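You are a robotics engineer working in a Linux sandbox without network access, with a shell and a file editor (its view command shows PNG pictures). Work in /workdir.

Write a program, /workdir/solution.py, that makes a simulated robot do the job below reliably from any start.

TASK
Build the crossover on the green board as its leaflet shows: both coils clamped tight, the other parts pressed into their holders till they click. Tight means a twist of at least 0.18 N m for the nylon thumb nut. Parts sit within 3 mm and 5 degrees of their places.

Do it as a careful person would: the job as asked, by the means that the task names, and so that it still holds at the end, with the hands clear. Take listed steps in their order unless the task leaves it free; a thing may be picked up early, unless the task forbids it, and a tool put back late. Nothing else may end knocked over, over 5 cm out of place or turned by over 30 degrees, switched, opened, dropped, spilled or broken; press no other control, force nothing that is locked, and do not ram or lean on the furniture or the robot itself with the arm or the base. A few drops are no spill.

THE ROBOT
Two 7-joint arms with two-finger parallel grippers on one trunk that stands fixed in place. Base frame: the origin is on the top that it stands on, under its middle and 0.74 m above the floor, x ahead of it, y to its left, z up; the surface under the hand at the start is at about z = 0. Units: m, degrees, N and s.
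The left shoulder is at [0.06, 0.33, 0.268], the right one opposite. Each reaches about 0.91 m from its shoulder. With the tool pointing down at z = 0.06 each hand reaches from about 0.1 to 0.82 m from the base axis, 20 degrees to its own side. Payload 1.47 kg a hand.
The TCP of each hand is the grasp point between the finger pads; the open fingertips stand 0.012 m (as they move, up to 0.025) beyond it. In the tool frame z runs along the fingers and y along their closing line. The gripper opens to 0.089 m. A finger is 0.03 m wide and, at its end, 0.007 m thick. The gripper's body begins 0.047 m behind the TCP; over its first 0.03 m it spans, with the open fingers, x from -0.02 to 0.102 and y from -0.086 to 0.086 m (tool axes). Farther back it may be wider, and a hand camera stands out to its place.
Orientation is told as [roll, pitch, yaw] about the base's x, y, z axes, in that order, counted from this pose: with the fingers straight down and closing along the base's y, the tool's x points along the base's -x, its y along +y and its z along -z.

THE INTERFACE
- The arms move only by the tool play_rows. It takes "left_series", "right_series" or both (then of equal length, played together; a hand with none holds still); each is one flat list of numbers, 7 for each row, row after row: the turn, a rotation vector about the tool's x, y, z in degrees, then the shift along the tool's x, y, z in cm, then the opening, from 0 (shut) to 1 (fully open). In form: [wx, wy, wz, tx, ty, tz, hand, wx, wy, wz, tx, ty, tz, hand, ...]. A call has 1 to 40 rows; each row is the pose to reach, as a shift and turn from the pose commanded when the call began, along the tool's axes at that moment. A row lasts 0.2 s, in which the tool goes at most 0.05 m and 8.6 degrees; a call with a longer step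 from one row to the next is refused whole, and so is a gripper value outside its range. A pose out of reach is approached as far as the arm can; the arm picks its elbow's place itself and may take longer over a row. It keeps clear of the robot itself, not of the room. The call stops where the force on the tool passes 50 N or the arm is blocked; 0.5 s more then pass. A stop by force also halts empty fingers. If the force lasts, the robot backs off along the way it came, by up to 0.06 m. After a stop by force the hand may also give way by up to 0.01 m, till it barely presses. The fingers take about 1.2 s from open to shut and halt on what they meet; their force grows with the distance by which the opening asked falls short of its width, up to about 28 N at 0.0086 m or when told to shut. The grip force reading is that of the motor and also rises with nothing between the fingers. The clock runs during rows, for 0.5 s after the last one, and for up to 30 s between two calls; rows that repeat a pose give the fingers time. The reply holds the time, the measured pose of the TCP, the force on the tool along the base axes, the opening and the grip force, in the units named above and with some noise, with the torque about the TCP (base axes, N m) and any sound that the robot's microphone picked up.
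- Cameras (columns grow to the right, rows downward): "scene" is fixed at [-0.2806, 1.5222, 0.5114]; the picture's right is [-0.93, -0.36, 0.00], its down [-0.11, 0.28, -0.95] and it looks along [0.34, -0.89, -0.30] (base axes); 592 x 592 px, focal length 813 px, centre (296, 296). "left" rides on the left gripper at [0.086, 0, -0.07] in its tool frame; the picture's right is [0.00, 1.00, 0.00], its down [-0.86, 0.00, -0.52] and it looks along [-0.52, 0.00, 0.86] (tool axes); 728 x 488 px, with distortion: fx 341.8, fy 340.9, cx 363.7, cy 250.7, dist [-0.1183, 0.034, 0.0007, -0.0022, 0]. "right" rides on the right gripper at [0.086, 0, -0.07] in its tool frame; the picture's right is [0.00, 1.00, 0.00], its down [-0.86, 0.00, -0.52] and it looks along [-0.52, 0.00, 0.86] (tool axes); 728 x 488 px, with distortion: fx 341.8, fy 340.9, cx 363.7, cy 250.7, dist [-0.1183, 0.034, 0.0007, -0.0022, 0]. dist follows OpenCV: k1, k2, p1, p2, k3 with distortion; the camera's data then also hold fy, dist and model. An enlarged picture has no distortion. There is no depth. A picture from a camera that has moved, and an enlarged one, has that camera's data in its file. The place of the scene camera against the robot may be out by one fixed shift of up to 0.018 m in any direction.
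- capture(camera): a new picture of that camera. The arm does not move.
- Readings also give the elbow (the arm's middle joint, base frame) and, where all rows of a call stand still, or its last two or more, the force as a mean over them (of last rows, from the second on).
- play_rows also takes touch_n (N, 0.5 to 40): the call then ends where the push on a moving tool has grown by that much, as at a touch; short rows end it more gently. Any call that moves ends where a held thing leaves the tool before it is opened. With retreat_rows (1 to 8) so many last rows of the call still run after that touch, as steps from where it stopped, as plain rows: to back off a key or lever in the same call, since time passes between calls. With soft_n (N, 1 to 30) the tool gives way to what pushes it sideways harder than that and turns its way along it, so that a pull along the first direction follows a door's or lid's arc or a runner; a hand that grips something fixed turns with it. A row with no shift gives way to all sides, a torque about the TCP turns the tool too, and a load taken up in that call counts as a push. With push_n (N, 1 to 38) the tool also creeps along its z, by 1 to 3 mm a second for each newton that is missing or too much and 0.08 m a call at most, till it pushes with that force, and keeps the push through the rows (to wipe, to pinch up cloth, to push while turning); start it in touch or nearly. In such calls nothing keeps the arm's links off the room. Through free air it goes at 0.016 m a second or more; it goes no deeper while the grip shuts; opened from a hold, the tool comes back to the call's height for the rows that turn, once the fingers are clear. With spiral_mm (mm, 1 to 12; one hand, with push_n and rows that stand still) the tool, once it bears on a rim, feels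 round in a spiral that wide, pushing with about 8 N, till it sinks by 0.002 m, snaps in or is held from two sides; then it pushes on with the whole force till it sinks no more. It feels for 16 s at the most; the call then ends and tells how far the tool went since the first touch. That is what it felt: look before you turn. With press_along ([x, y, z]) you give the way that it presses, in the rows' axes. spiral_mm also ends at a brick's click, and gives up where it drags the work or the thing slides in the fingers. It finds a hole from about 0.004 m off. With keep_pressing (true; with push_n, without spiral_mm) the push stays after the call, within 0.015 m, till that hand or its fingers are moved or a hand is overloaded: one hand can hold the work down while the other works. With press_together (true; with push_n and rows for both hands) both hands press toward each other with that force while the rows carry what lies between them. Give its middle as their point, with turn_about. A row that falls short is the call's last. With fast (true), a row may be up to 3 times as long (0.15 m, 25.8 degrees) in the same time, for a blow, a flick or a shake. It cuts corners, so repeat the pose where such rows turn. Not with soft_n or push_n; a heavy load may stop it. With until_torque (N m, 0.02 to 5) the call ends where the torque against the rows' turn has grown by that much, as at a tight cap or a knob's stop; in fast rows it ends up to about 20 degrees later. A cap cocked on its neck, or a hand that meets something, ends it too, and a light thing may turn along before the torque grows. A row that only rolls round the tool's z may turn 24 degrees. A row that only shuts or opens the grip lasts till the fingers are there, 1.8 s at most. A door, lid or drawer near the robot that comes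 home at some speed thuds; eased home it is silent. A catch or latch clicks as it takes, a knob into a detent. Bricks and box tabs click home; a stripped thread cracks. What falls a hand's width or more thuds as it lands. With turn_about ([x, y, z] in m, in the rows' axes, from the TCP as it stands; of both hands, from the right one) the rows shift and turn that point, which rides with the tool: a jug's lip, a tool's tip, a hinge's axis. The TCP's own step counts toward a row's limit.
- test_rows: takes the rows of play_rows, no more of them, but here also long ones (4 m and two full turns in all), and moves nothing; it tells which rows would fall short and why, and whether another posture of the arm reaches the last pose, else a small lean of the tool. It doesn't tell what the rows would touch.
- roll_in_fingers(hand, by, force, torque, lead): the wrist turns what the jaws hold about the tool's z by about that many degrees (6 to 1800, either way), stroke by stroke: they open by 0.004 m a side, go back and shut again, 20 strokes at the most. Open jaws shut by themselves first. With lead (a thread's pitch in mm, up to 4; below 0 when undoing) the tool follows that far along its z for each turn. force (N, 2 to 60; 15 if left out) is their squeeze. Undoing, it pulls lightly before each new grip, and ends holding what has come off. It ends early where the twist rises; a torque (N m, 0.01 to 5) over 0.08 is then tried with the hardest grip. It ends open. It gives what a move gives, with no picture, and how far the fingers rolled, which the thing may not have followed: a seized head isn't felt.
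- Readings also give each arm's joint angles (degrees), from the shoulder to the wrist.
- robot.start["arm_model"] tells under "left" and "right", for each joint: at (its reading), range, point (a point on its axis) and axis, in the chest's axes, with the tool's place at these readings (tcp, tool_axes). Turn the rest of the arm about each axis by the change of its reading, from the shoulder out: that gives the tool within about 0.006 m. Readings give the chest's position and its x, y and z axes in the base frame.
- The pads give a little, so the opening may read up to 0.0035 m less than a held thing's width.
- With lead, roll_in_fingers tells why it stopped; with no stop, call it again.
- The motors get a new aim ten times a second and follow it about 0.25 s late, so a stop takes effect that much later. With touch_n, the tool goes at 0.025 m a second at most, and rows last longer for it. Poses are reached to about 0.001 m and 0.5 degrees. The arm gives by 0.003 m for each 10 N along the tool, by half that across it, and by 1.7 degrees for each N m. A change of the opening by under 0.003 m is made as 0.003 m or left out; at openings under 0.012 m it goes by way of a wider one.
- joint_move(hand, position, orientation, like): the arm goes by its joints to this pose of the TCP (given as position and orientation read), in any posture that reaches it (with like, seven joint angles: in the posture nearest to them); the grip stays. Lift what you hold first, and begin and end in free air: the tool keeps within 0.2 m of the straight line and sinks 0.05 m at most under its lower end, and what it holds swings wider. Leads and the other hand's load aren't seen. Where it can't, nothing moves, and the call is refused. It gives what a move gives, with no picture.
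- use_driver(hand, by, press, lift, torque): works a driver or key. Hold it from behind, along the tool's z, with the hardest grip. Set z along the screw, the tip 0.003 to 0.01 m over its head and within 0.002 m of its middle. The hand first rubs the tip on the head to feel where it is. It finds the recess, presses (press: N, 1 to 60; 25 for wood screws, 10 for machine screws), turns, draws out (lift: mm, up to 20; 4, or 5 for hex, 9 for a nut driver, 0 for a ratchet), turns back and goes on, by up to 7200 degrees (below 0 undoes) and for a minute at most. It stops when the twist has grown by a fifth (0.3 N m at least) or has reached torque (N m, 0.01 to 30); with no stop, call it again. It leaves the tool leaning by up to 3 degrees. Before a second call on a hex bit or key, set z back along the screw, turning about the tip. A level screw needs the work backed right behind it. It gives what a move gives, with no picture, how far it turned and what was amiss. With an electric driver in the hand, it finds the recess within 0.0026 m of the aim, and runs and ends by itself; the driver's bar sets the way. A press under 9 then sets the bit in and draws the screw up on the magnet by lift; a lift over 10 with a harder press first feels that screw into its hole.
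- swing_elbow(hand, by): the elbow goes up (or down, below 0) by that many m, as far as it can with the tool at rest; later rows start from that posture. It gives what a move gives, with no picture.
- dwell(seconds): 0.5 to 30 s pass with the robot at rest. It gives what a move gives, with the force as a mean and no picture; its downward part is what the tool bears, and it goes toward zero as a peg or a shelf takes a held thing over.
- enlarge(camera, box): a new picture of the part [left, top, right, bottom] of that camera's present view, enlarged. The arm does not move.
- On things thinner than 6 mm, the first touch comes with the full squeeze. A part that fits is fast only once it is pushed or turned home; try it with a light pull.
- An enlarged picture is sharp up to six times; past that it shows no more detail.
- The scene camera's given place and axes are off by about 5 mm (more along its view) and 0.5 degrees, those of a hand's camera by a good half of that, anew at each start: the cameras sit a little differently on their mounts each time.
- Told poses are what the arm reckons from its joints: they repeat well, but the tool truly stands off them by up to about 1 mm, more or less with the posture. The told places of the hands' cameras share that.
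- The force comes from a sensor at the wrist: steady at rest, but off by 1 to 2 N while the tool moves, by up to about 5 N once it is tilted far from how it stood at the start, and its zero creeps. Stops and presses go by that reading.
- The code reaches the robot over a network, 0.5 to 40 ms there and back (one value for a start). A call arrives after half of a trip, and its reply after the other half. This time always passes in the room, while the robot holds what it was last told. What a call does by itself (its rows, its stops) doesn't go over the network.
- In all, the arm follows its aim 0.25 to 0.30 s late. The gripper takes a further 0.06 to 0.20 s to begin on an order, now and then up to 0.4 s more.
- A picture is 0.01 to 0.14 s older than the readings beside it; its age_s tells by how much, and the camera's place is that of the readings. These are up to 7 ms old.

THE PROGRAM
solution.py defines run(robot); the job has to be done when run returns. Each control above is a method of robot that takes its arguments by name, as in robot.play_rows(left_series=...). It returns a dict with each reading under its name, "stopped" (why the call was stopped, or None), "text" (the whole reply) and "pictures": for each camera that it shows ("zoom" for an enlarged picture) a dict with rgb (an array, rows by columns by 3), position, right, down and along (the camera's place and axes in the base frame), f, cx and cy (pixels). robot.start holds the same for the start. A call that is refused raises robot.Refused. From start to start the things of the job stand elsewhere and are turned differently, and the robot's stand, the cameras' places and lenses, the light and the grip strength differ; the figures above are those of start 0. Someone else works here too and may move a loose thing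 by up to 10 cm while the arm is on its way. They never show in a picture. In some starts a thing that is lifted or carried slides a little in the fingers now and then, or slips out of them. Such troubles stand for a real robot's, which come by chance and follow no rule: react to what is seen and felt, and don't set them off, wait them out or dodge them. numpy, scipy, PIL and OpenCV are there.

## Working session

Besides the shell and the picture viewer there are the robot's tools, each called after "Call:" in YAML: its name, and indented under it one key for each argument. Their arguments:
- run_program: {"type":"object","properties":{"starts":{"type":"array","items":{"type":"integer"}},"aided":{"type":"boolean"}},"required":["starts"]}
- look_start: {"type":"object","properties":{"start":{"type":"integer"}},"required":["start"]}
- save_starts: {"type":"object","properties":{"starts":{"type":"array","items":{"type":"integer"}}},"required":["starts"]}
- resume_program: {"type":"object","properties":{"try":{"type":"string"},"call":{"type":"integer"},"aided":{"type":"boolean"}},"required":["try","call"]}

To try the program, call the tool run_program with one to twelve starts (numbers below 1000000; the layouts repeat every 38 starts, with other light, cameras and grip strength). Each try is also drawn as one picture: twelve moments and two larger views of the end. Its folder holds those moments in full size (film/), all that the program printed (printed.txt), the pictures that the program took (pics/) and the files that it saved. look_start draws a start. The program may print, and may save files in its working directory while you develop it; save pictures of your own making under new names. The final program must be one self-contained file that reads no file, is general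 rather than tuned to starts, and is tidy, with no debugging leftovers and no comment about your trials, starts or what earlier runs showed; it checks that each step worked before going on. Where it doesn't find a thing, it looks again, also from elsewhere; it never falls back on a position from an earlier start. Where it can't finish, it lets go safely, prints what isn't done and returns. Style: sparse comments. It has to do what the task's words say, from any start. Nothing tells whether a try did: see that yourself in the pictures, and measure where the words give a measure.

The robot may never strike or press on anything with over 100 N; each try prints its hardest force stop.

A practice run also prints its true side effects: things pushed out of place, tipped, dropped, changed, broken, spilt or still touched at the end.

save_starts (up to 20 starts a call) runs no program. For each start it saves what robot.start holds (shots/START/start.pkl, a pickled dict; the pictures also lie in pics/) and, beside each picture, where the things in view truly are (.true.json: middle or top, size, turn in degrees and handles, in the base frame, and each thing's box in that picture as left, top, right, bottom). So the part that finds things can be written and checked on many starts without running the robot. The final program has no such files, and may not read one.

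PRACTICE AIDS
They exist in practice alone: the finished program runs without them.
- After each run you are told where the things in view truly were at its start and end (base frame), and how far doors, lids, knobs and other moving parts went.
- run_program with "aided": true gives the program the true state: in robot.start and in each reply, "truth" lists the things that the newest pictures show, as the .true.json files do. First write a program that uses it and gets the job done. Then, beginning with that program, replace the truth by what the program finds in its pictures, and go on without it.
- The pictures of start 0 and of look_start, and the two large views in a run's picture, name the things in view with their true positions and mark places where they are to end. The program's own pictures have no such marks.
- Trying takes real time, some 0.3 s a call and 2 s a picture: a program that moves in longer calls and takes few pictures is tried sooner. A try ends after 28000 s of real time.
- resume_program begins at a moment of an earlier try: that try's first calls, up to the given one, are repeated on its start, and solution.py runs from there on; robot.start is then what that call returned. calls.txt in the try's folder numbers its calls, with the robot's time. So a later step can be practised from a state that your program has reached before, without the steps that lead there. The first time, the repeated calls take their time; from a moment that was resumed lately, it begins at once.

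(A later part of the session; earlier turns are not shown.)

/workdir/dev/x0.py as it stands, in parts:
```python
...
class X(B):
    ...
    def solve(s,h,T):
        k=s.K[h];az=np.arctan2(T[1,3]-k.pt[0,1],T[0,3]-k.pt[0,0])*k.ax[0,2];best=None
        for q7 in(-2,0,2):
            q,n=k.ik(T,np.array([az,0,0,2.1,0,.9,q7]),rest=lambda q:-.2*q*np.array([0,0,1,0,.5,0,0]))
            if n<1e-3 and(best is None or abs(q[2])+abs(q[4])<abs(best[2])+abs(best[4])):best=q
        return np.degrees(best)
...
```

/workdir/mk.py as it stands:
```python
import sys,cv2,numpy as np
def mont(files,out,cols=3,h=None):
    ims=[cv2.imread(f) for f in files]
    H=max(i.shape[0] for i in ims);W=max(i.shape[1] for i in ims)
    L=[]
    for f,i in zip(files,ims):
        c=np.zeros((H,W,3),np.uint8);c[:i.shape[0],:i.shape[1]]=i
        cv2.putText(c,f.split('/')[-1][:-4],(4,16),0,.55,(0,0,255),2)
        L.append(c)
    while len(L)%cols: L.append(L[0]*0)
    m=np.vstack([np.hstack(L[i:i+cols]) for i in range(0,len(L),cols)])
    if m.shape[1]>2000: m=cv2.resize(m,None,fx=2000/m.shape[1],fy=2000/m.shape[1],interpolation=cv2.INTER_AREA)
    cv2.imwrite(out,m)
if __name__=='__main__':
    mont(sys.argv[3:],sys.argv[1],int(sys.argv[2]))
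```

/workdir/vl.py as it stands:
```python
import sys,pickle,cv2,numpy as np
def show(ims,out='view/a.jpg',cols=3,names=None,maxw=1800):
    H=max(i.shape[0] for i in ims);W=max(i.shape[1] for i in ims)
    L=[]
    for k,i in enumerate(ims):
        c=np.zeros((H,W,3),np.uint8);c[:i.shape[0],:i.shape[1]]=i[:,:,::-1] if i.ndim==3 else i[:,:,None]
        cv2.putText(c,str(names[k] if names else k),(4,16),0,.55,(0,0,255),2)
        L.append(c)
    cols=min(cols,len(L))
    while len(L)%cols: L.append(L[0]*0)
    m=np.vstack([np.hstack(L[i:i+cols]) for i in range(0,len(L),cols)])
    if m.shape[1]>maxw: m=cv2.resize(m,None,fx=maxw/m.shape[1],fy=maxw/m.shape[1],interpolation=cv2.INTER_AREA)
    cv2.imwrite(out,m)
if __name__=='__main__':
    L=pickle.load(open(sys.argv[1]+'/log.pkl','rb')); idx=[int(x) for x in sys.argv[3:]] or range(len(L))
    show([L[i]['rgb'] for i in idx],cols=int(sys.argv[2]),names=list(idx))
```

View /workdir/view/a.jpg

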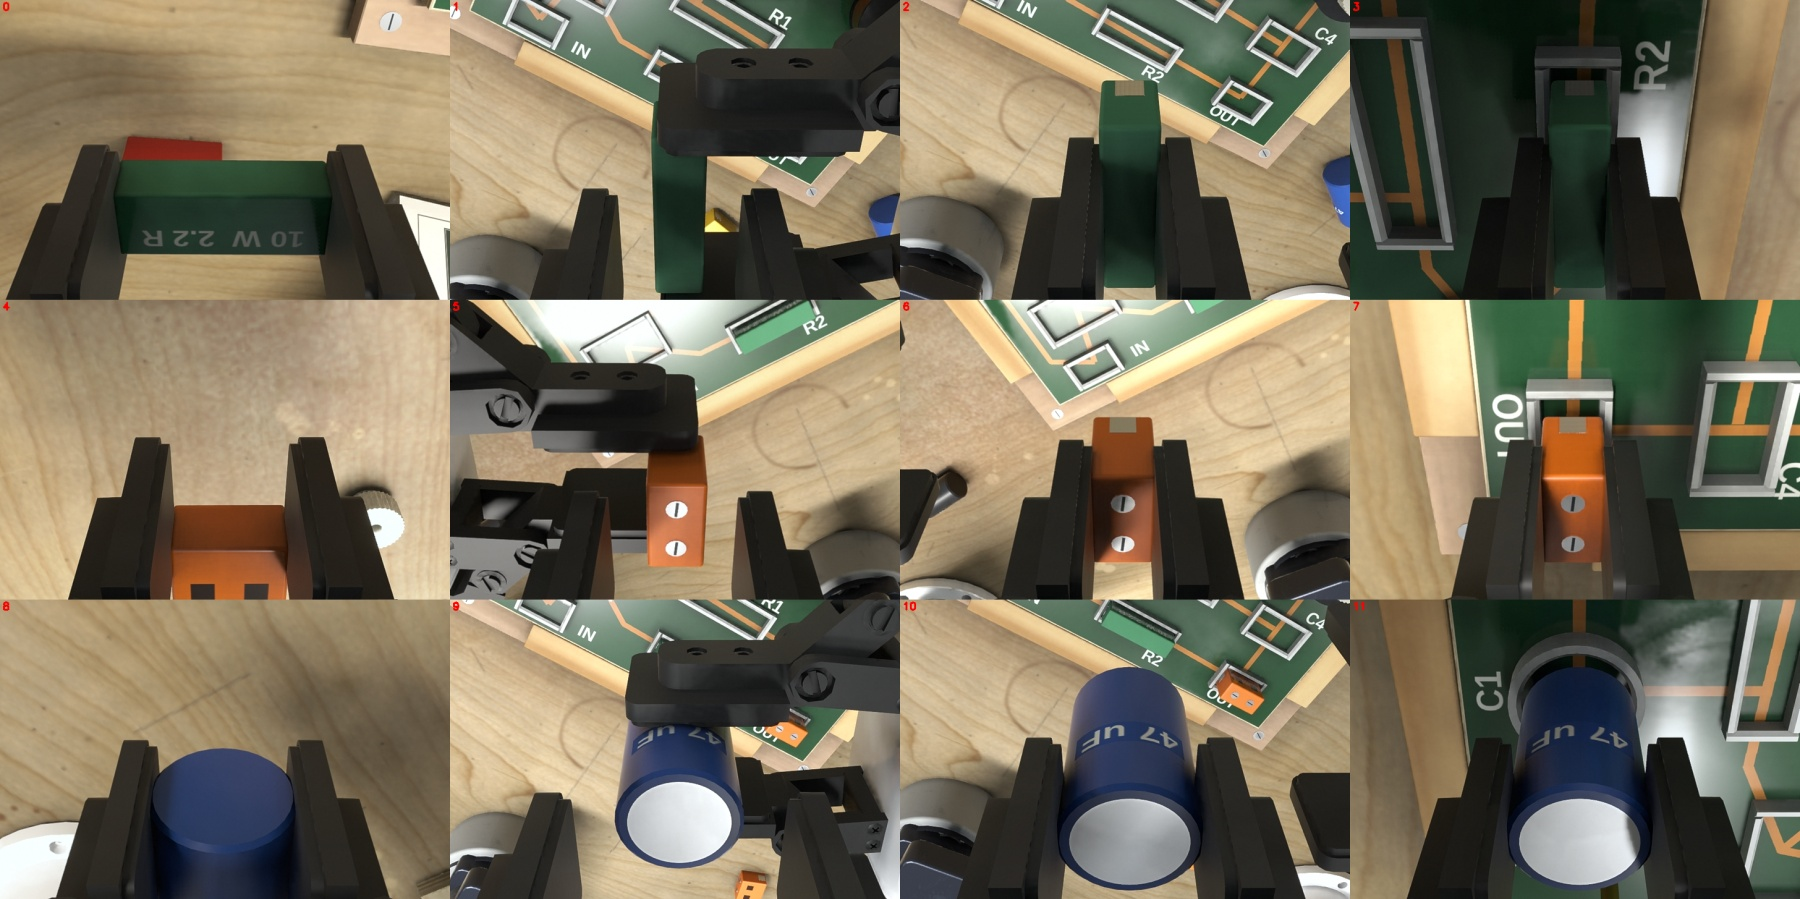

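```bash
cd /workdir; grep -A0 "TRUTH" runs/009_start1/printed.txt | grep -E "0\.34[0-9], -0\.01|0\.24[0-9], -0\.(11|03)|0.30[0-9], -?0.0" | cut -c1-200 | tail -12; ls pics runs/002_start1/pics runs/004_start1/pics view | head -60
```

```text
   TRUTH {'name': 'ceramic resistor', 'centre': [0.247, -0.038, 0.039], 'yaw': 90.0, 'tilt': 0, 'foot_top_z': [0.03, 0.048]}
   TRUTH {'name': 'ceramic resistor', 'centre': [0.248, -0.038, 0.031], 'yaw': 90.0, 'tilt': 0, 'foot_top_z': [0.022, 0.041]}
   TRUTH {'name': 'ceramic resistor', 'centre': [0.248, -0.038, 0.03], 'yaw': 90.0, 'tilt': 0, 'foot_top_z': [0.021, 0.039]}
   TRUTH {'name': 'ceramic resistor', 'centre': [0.248, -0.038, 0.03], 'yaw': 90.0, 'tilt': 0, 'foot_top_z': [0.021, 0.039]}
   TRUTH {'name': 'terminal plug', 'centre': [0.244, -0.119, 0.042], 'yaw': 90.0, 'tilt': 0, 'foot_top_z': [0.031, 0.053]}
   TRUTH {'name': 'terminal plug', 'centre': [0.244, -0.118, 0.037], 'yaw': 90.0, 'tilt': 0, 'foot_top_z': [0.026, 0.048]}
   TRUTH {'name': 'terminal plug', 'centre': [0.244, -0.118, 0.032], 'yaw': 90.0, 'tilt': 0, 'foot_top_z': [0.021, 0.043]}
   TRUTH {'name': 'terminal plug', 'centre': [0.244, -0.118, 0.032], 'yaw': 90.0, 'tilt': 0, 'foot_top_z': [0.021, 0.043]}
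   TRUTH {'name': 'round capacitor', 'centre': [0.345, -0.018, 0.056], 'yaw': -180.0, 'tilt': 0, 'foot_top_z': [0.032, 0.079]}
   TRUTH {'name': 'round capacitor', 'centre': [0.346, -0.018, 0.051], 'yaw': -180.0, 'tilt': 0, 'foot_top_z': [0.028, 0.074]}
   TRUTH {'name': 'round capacitor', 'centre': [0.346, -0.019, 0.044], 'yaw': -180.0, 'tilt': 1, 'foot_top_z': [0.021, 0.067]}
   TRUTH {'name': 'round capacitor', 'centre': [0.346, -0.019, 0.044], 'yaw': -180.0, 'tilt': 1, 'foot_top_z': [0.021, 0.068]}
pics:

runs/002_start1/pics:
000_left.json
000_left.png
000_right.json
000_right.png
000_scene.json
000_scene.png

runs/004_start1/pics:
000_left.json
000_left.png
000_right.json
000_right.png
000_scene.json
000_scene.png
001_zoom.json
001_zoom.png
002_zoom.json
002_zoom.png
003_zoom.json
003_zoom.png
004_zoom.json
004_zoom.png
005_zoom.json
005_zoom.png
006_zoom.json
006_zoom.png
007_zoom.json
007_zoom.png
008_zoom.json
008_zoom.png
009_zoom.json
009_zoom.png
010_zoom.json
010_zoom.png
011_zoom.json
011_zoom.png
012_zoom.json
012_zoom.png
013_zoom.json
013_zoom.png
014_zoom.json
014_zoom.png
015_zoom.json
015_zoom.png
016_zoom.json
016_zoom.png
017_zoom.json
017_zoom.png

view:
a.jpg
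b.jpg
m0.jpg
m1.jpg
m2.jpg
m3.jpg
```

```bash
cd /workdir; python3 mk.py view/a.jpg 6 runs/004_start1/pics/0*_zoom.png
```

```text
(no output)
```

View /workdir/view/a.jpg

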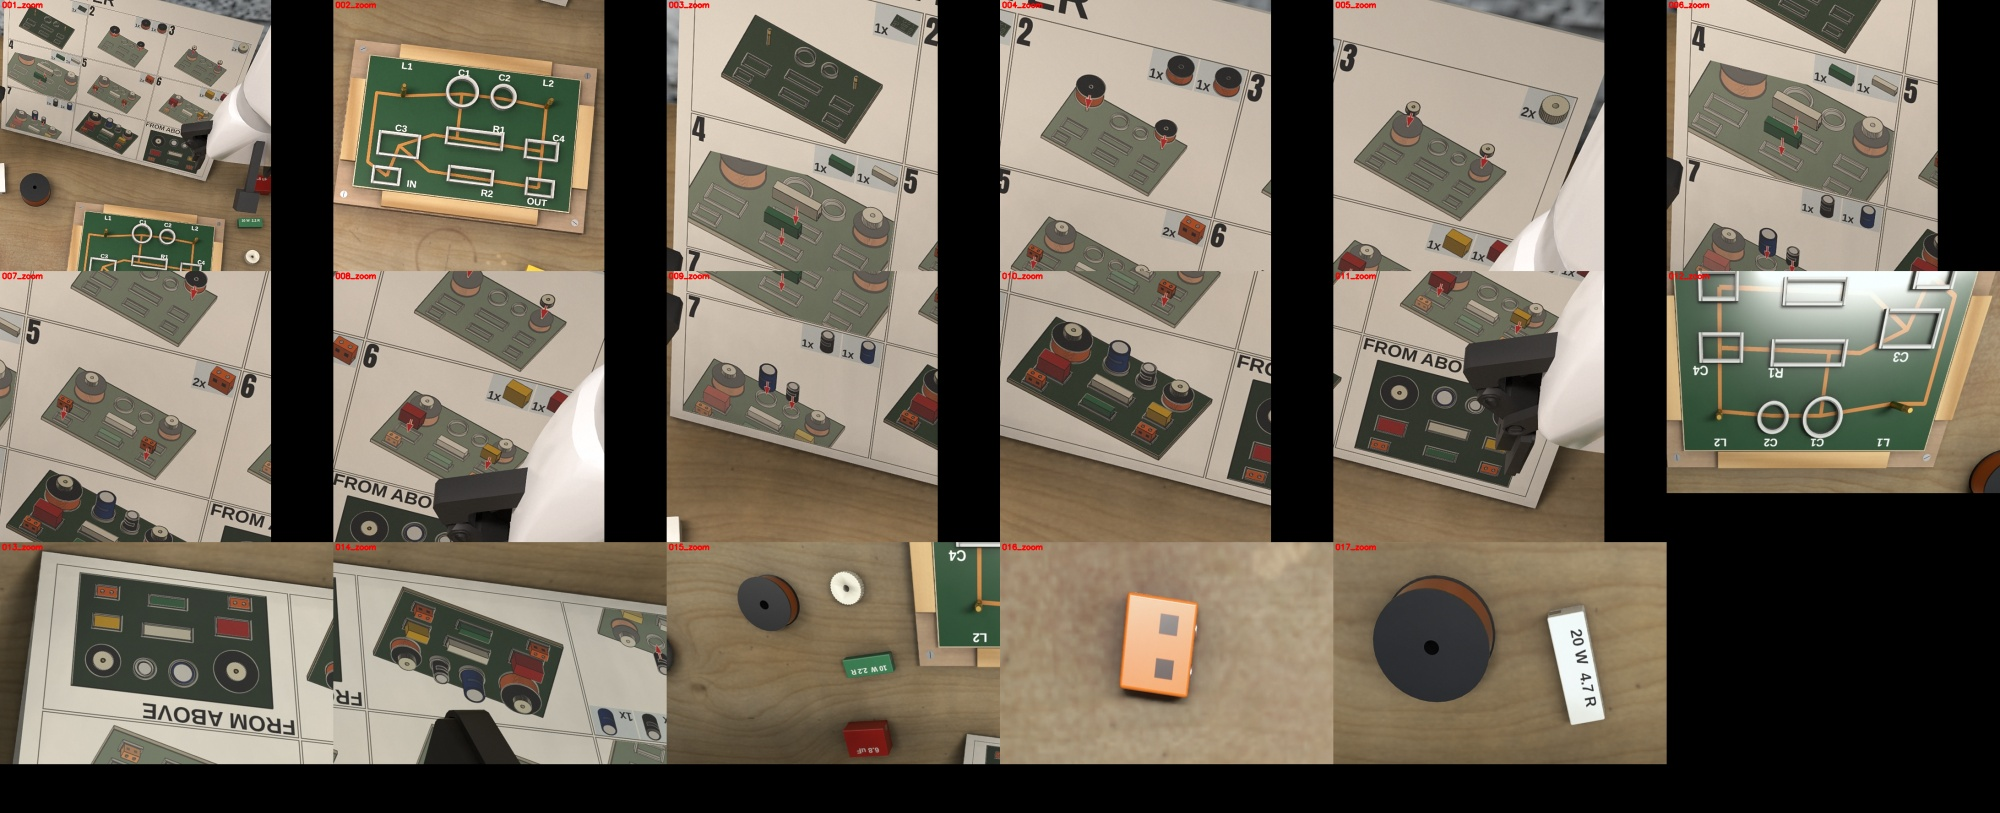

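```bash
mkdir -p /workdir/src && cd /workdir
cat > src/a_head.py <<'E'
"""Builds the loudspeaker crossover in the order of its leaflet.

Coils and nuts are put on with one hand. The other parts lie on their backs, so one hand
picks each up and holds it upright for the other, which presses it into its holder.
"""
from collections import namedtuple
from dataclasses import dataclass
from itertools import product

import cv2
import numpy as np

X, Y, Z = np.eye(3)
MM = 0.001
OPEN = 0.089

# A part's axes: x along its length, y out of its labelled face, z up as it stands on the board.
Kind = namedtuple('Kind', 'name shape size colour')
LARGE_COIL = Kind('large coil', 'disc', (0.058, 0.058, 0.028), 'coil')
SMALL_COIL = Kind('small coil', 'disc', (0.044, 0.044, 0.020), 'coil')
NUT = Kind('thumb nut', 'disc', (0.026, 0.026, 0.016), 'white')
WHITE_RESISTOR = Kind('white resistor', 'box', (0.060, 0.014, 0.019), 'white')
GREEN_RESISTOR = Kind('green resistor', 'box', (0.046, 0.012, 0.018), 'green')
PLUG = Kind('plug', 'box', (0.026, 0.014, 0.022), 'orange')
RED_FILM = Kind('red capacitor', 'box', (0.042, 0.022, 0.032), 'red')
YELLOW_FILM = Kind('yellow capacitor', 'box', (0.032, 0.016, 0.026), 'yellow')
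BLUE_CAN = Kind('blue capacitor', 'can', (0.030, 0.030, 0.046), 'blue')
BLACK_CAN = Kind('black capacitor', 'can', (0.022, 0.022, 0.036), 'black')

# Places on the board, from the middle of its top; x runs toward the row of the coils.
Step = namedtuple('Step', 'kind label place')
STEPS = [
    Step(LARGE_COIL, 'L1', (0.035, 0.080, 0)),
    Step(SMALL_COIL, 'L2', (0.042, -0.088, 0)),
    Step(NUT, 'L1', (0.035, 0.080, LARGE_COIL.size[2])),
    Step(NUT, 'L2', (0.042, -0.088, SMALL_COIL.size[2])),
    Step(WHITE_RESISTOR, 'R1', (-0.008, -0.008, 0)),
    Step(GREEN_RESISTOR, 'R2', (-0.052, -0.008, 0)),
    Step(PLUG, 'IN', (-0.064, 0.088, 0)),
    Step(PLUG, 'OUT', (-0.056, -0.088, 0)),
    Step(RED_FILM, 'C3', (-0.026, 0.078, 0)),
    Step(YELLOW_FILM, 'C4', (-0.012, -0.086, 0)),
    Step(BLUE_CAN, 'C1', (0.046, 0.012, 0)),
    Step(BLACK_CAN, 'C2', (0.046, -0.036, 0)),
]
BOARD_TOP = 0.021
BOARD_HALF = (0.079, 0.124)
STUD_OVER_COIL = 0.009
RIM_HEIGHT = {'box': 0.006, 'can': 0.008}
RIM_WIDTH = {'box': 0.0035, 'can': 0.00405}
NUT_TORQUE = 0.25


class Trouble(Exception):
    """A step went wrong and may be tried again."""


@dataclass(eq=False)
class Thing:
    kind: Kind
    pose: np.ndarray
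    seated: bool = False


# ---------------------------------------------------------------- geometry

def pose(rotation, position):
    matrix = np.eye(4)
    matrix[:3, :3], matrix[:3, 3] = rotation, position
    return matrix


def shift(vector):
    return pose(np.eye(3), vector)


def turn(degrees):
    return pose(cv2.Rodrigues(np.radians(np.asarray(degrees, float)))[0], 0)


def frame(x, z, position):
    return pose(np.column_stack([x, np.cross(z, x), z]), position)


def heading(degrees):
    return turn(degrees * Z)[:3, 0]


def downward(position, yaw):
    return frame(-heading(yaw), -Z, position)


def unit(vectors):
    return vectors / np.maximum(np.linalg.norm(vectors, axis=-1, keepdims=True), 1e-12)


def placed(matrix, points):
    return np.asarray(points) @ matrix[:3, :3].T + matrix[:3, 3]


def rotation_of(matrix):
    return np.degrees(cv2.Rodrigues(np.ascontiguousarray(matrix[:3, :3]))[0].ravel())


def from_angles(position, angles):
    roll, pitch, yaw = angles
    return shift(position) @ turn(yaw * Z) @ turn(pitch * Y) @ turn(roll * X) @ downward(0, 0)


def to_angles(tool):
    rest = tool @ downward(0, 0)
    yaw = np.degrees(np.arctan2(rest[1, 0], rest[0, 0]))
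    rest = turn(-yaw * Z) @ rest
    roll, pitch = np.degrees(np.arctan2([-rest[1, 2], -rest[2, 0]], [rest[1, 1], rest[0, 0]]))
    return [float(roll), float(pitch), float(yaw)]


inverse = np.linalg.inv
Solid = namedtuple('Solid', 'pose half round')


def block(matrix, size, rounded=False):
    half = np.array(size) / 2
    return Solid(matrix, half, half[0] * rounded)


def solid_of(kind, matrix):
    return block(matrix, kind.size, kind.shape != 'box')


def distances(points, solids):
    """Distance of each point from each solid, zero inside."""
    frames = np.array([solid.pose for solid in solids])
    radius = np.array([solid.round for solid in solids])
    local = np.tensordot(points, frames[:, :3, :3], ([-1], [1]))
    local -= np.einsum('sj,sjk->sk', frames[:, :3, 3], frames[:, :3, :3])
    out = np.abs(local) - [solid.half for solid in solids]
    across = np.hypot(np.maximum(out[..., 0] + radius, 0), np.maximum(out[..., 1] + radius, 0))
    return np.hypot(np.maximum(across - radius, 0), np.maximum(out[..., 2], 0))


def reach_along(kind, matrix, direction):
    """How far a part extends from its middle in a direction."""
    local = np.abs(direction @ matrix[:3, :3]) * kind.size / 2
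    return local.sum() if kind.shape == 'box' else np.hypot(*local[:2]) + local[2]

E
cat > src/b_arm.py <<'E'

# ---------------------------------------------------------------- the robot

FINGER_HALF = 0.015
CAMERA_MOUNT = pose(np.column_stack([Y, unit(np.array([-0.857, 0, -0.515])), unit(np.array([-0.515, 0, 0.857]))]),
                    (0.086, 0, -0.07))
TRUNK = [
    block(shift((0, 0, 0.04)), (0.1, 0.1, 0.08), True),
    block(shift((-0.01, 0, 0.1)), (0.17, 0.08, 0.04)),
    block(shift((-0.06, 0, 0.55)) @ turn(-11 * Y), (0.05, 0.05, 0.95), True),
]


def fingertip(width):
    """How far the fingertips stand beyond the TCP at this opening."""
    return np.sqrt(0.055 ** 2 - (width / 2 - 0.0085) ** 2) - 0.0295


def hand_balls(width):
    """Balls (x, y, z, radius) in the tool's frame that cover the hand."""
    tip, side = fingertip(width), width / 2
    half = [(x, side + 0.0035, tip - back, 0.0035)
            for x in (-0.0115, -0.004, 0.004, 0.0115) for back in (0.0035, 0.011)]
    half += [(x, side + 0.007, tip - back, 0.008) for x in (-0.008, 0.008) for back in (0.024, 0.037)]
    half += [(0, side + 0.013, tip - 0.05, 0.015), (0, side + 0.021, -0.048, 0.019), (0, side + 0.021, -0.068, 0.021),
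             (0, 0.025, -0.095, 0.04), (0, 0.012, -0.13, 0.044), (0.086, 0.011, -0.068, 0.022)]
    middle = [(0.075, 0, -0.1, 0.02), (0.055, 0, -0.13, 0.02), (0, 0, -0.17, 0.045), (0, 0, -0.22, 0.047),
              (0, 0, -0.26, 0.05)]
    return np.vstack([half, np.multiply(half, (1, -1, 1, 1)), middle])


class Arm:
    LINK_RADII = np.array([0.062, 0.062, 0.062, 0.066, 0.07, 0.065, 0.06, 0.055, 0.052, 0.052])
    SEEDS = np.radians([(0, 0, swivel, 120, *wrist, 0) for swivel in (0, 25, -25, 55, -55)
                        for wrist in ((0, 55), (160 * np.sign(-swivel or 1), -35))])

    def __init__(self, name, start):
        model, chest = start['arm_model'][name], np.array(start['chest position'])
        self.name = name
        self.axes = unit(np.array(model['axis']))
        self.points = np.array(model['point']) + chest
        self.at = np.radians(model['at'])
        self.low, self.high = np.radians(model['range']).T
        u, _, v = np.linalg.svd(np.transpose(model['tool_axes']))
        self.tool_at = pose(u @ v, np.array(model['tcp']) + chest)
        self.cross = np.cross(np.eye(3), self.axes[:, None])
        self.base = self.points[0] * (1, 1, 0)
        self.side = np.sign(self.base[1])
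        self.pedestal = [block(shift(self.base + 0.006 * Z), (0.128, 0.128, 0.012), True),
                         block(shift(self.base + 0.12 * Z), (0.1, 0.1, 0.24), True),
                         block(shift(self.base + (-0.065, 0, 0.03)), (0.06, 0.07, 0.06))]
        self.mount = CAMERA_MOUNT
        self.load = self.hold = None
        self.read(start)
        self.aim, self.opening = self.tool, min(self.width, OPEN)
        self.rest_pose = downward((0.2, 0.6 * self.side, 0.36), 150 * self.side)
        self.rest = self.postures(self.rest_pose[None])[0][0]

    def read(self, reply):
        self.tool = from_angles(reply[self.name + '_position'], reply[self.name + '_orientation'])
        self.joints = np.radians(reply[self.name + '_joint angles'])
        self.width = reply[self.name + '_grip_width']
        self.force = np.array(reply[self.name + '_contact_force'])

    def forward(self, joints):
        angles = (joints - self.at)[..., None, None]
        turns = np.eye(3) + np.sin(angles) * self.cross + (1 - np.cos(angles)) * (self.cross @ self.cross)
        chain = np.tile(np.eye(4), (len(joints), 1, 1))
        axes, points = np.empty((2, len(joints), 7, 3))
        for i in range(7):
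            axes[:, i] = chain[:, :3, :3] @ self.axes[i]
            points[:, i] = chain[:, :3, :3] @ self.points[i] + chain[:, :3, 3]
            chain[:, :3, :3] = chain[:, :3, :3] @ turns[:, i]
            chain[:, :3, 3] = points[:, i] - chain[:, :3, :3] @ self.points[i]
        return chain @ self.tool_at, axes, points

    def follow(self, goals, joints, rounds=6, movable=1.0):
        """Least joint motion that brings the tool to each goal, and whether it got there."""
        for _ in range(rounds):
            tools, axes, points = self.forward(joints)
            twist = np.cross(tools[:, :3, :3], goals[:, :3, :3], axis=1).sum(2)
            error = np.hstack([goals[:, :3, 3] - tools[:, :3, 3], 0.1 * twist])
            size = np.linalg.norm(error, axis=1, keepdims=True)
            columns = np.dstack([np.cross(axes, tools[:, None, :3, 3] - points), 0.2 * axes])
            columns *= np.reshape(movable, (-1, 1))
            normal = columns.transpose(0, 2, 1) @ columns + 2e-4 * np.eye(6)
            joints = joints + (columns @ np.linalg.solve(normal, (error * 0.1 / np.maximum(size, 0.1))[..., None]))[..., 0]
        joints = (joints + np.pi) % (2 * np.pi) - np.pi
        aligned = np.einsum('nij,nij->n', tools[:, :3, :3], goals[:, :3, :3]) > 2
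        return joints, (size[:, 0] < 0.5 * MM) & aligned & self.in_range(joints)

    def in_range(self, joints):
        return ((joints > self.low + 0.04) & (joints < self.high - 0.04)).all(-1)

    def postures(self, goals):
        """All postures found for the goals, and the goal that each belongs to."""
        index = np.repeat(np.arange(len(goals)), len(self.SEEDS))
        goals, joints = goals[index], np.tile(self.SEEDS, (len(goals), 1))
        wrist = goals[:, :3, 3] - 0.25 * goals[:, :3, 2] - self.base
        joints[:, 0] = np.arctan2(wrist[:, 1], wrist[:, 0]) * self.axes[0, 2] - joints[:, 2]
        tools, axes, _ = self.forward(joints)
        along = (tools[:, :3, 0] * goals[:, :3, 0]).sum(1)
        joints[:, 6] = np.arctan2((np.cross(tools[:, :3, 0], goals[:, :3, 0]) * axes[:, 6]).sum(1), along)
        joints, found = self.follow(goals, joints, 26, np.arange(7) != 2)
        return joints[found], index[found]

    def balls(self, joints, width):
        """Middles and radii of balls that cover the links (first) and the hand."""
        tools, axes, points = self.forward(joints)
        shoulder, elbow, wrist = points[:, 1], points[:, 3], points[:, 5]
        bend = wrist + axes[:, 4] * ((elbow - wrist) * axes[:, 4]).sum(1, keepdims=True) * 0.72
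        links = [shoulder + (points[:, 2] - shoulder) * part for part in (0, 0.27, 0.54, 0.8)] + [elbow]
        links += [(elbow + bend) / 2] + [bend + (wrist - bend) * part for part in (0, 0.33, 0.67, 1)]
        hand = hand_balls(width)
        if self.load:
            hand = np.vstack([hand, [*inverse(self.hold)[:3, 3], np.linalg.norm(self.load.kind.size) / 2]])
        middles = hand[:, :3] @ tools[:, :3, :3].transpose(0, 2, 1) + tools[:, None, :3, 3]
        return np.hstack([np.stack(links, 1), middles]), np.r_[self.LINK_RADII, hand[:, 3]]

E
python3 - <<'E'
import pickle,time
exec(open('/workdir/src/a_head.py').read()+open('/workdir/src/b_arm.py').read())
np.set_printoptions(precision=4,suppress=True,linewidth=150)
st=pickle.load(open('/workdir/shots/1/start.pkl','rb'))
for n in('left','right'):
    a=Arm(n,st);print(np.degrees(a.rest).round(), (a.forward(a.joints[None])[0][0]-a.tool)[:3,3])
    p=st['pictures'][n];print(inverse(a.tool)@pose(np.array([p['right'],p['down'],p['along']]).T,p['position']))
print(CAMERA_MOUNT)
a=Arm('left',st)
for r in(.13,.18,.25,.5,.7):
    t=time.time();q,i=a.postures(np.array([downward((.06+r,.33,.04),y) for y in(0,90,180)]));print(r,time.time()-t);print(np.c_[i,np.degrees(q)].round().astype(int)[i==1].tolist(),np.bincount(i))
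T=frame(-Z,-heading(60),(.3,0,.22));print(np.degrees(a.postures(T[None])[0]).round(),to_angles(T),abs(from_angles(T[:3,3],to_angles(T))-T).max())
E
```

```text
[-63. -33.   0. 125.  -0.  88. -93.] [ 0.0001 -0.0003  0.0004]
[[-0.0012 -0.8568 -0.5157  0.0866]
 [ 1.     -0.0014 -0.0001 -0.0009]
 [-0.0006 -0.5157  0.8568 -0.0692]
 [ 0.      0.      0.      1.    ]]
[-63. -33.   0. 125.   0.  88. -93.] [0.0001 0.0002 0.0002]
[[-0.0009 -0.8565 -0.5162  0.0843]
 [ 1.     -0.0012  0.0001 -0.0002]
 [-0.0007 -0.5162  0.8565 -0.07  ]
 [ 0.      0.      0.      1.    ]]
[[ 0.     -0.8571 -0.5151  0.086 ]
 [ 1.      0.      0.      0.    ]
 [ 0.     -0.5151  0.8571 -0.07  ]
 [ 0.      0.      0.      1.    ]]
0.13 0.0533902645111084
[[1, -32, -13, 25, 168, -167, -25, 70], [1, 32, -13, -25, 168, 167, -25, 110], [1, -77, -31, 55, 173, -133, -36, 22], [1, 78, -32, -55, 173, 133, -36, 158]] [4 4 4]
0.18 0.05932188034057617
[[1, -59, -5, 55, 158, -171, -26, 78], [1, 59, -5, -55, 158, 171, -26, 102]] [2 2 2]
0.25 0.07470178604125977
[[1, 0, -19, 0, 173, 0, 25, -90], [1, -19, -20, 25, 173, 19, 27, -102], [1, -22, 9, 25, 143, 172, -29, 99], [1, 19, -20, -25, 173, -19, 27, -78], [1, 22, 9, -25, 143, -172, -29, 81], [1, -43, -27, 55, 171, 43, 33, -119], [1, -48, 13, 55, 144, 159, -30, 115], [1, 43, -27, -55, 171, -43, 33, -61], [1, 48, 13, -55, 144, -159, -30, 65]] [8 9 9]
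0.5 0.08232855796813965
[[1, 0, 22, 0, 122, 0, 36, -90], [1, -25, 25, 25, 121, -17, 37, -78], [1, -14, 50, 25, 79, 157, -56, 106], [1, 25, 25, -25, 121, 17, 37, -102], [1, 14, 50, -25, 79, -157, -56, 74], [1, -52, 37, 55, 119, -43, 46, -60], [1, -29, 60, 55, 82, 128, -65, 124], [1, 52, 38, -55, 119, 44, 46, -120], [1, 29, 60, -55, 82, -128, -65, 56]] [8 9 9]
0.7 0.08018088340759277
[[1, 0, 61, 0, 55, 0, 64, -90], [1, -12, 63, 25, 54, -24, 67, -80], [1, 12, 63, -25, 54, 24, 67, -100], [1, -23, 73, 55, 52, -54, 76, -71], [1, 23, 73, -55, 52, 54, 76, -108]] [4 5 5]
[[  16.   11.    0.  139.   78.   97.   29.]
 [  16.   11.    0.  139.   78.   97.   29.]
 [  -8.   12.   25.  139.   76.   92.   30.]
 [  -5.   45.   25.  121. -111.  -79. -159.]
 [  41.   12.  -25.  139.   80.  101.   28.]
 [  41.   12.  -25.  139.   80.  101.   28.]
 [ -36.   19.   55.  140.   71.   84.   32.]
 [ -29.   63.   55.  118. -134.  -58. -141.]
 [  69.   19.  -55.  139.   85.  110.   27.]
 [  69.   19.  -55.  139.   85.  110.   27.]] [-120.00000000000001, -90.0, 0.0] 1.1102230246251565e-16
```

```bash
cd /workdir; python3 - <<'E'
import pickle,time
exec(open('/workdir/src/a_head.py').read()+open('/workdir/src/b_arm.py').read())
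np.set_printoptions(precision=2,suppress=True,linewidth=150)
R=[];ims=[]
for s in range(38):
    st=pickle.load(open(f'/workdir/shots/{s}/start.pkl','rb'))
    for n in('left','right'):
        T=from_angles(st[n+'_position'],st[n+'_orientation']);p=st['pictures'][n]
        D=inverse(T@CAMERA_MOUNT)@pose(np.array([p['right'],p['down'],p['along']]).T,p['position'])
        R.append([*(D[:3,3]*1000),*rotation_of(D),p['f'],p['fy'],p['cx'],p['cy'],*p['dist'][:2],*p['rgb'].shape[:2],*(T[:3,3]*1000)])
    ims.append(cv2.resize(st['pictures']['right']['rgb'],(364,244),interpolation=cv2.INTER_AREA))
R=np.array(R);print(R.min(0));print(R.max(0));print(R.std(0))
from vl import show
show(ims[:30],cols=5,maxw=1820)
E
```

```text
[  -2.1    -2.3    -1.36   -0.23   -0.14   -0.13  341.8   340.9   363.7   250.7    -0.12    0.03  488.    728.     67.4  -700.2   248.1 ]
[  2.05   1.63   1.17   0.02   0.18   0.12 341.8  340.9  363.7  250.7   -0.12   0.03 488.   728.   552.8  730.3  356.9 ]
[  0.97   0.95   0.65   0.06   0.06   0.06   0.     0.     0.     0.     0.     0.     0.     0.    74.39 274.12  32.27]
```

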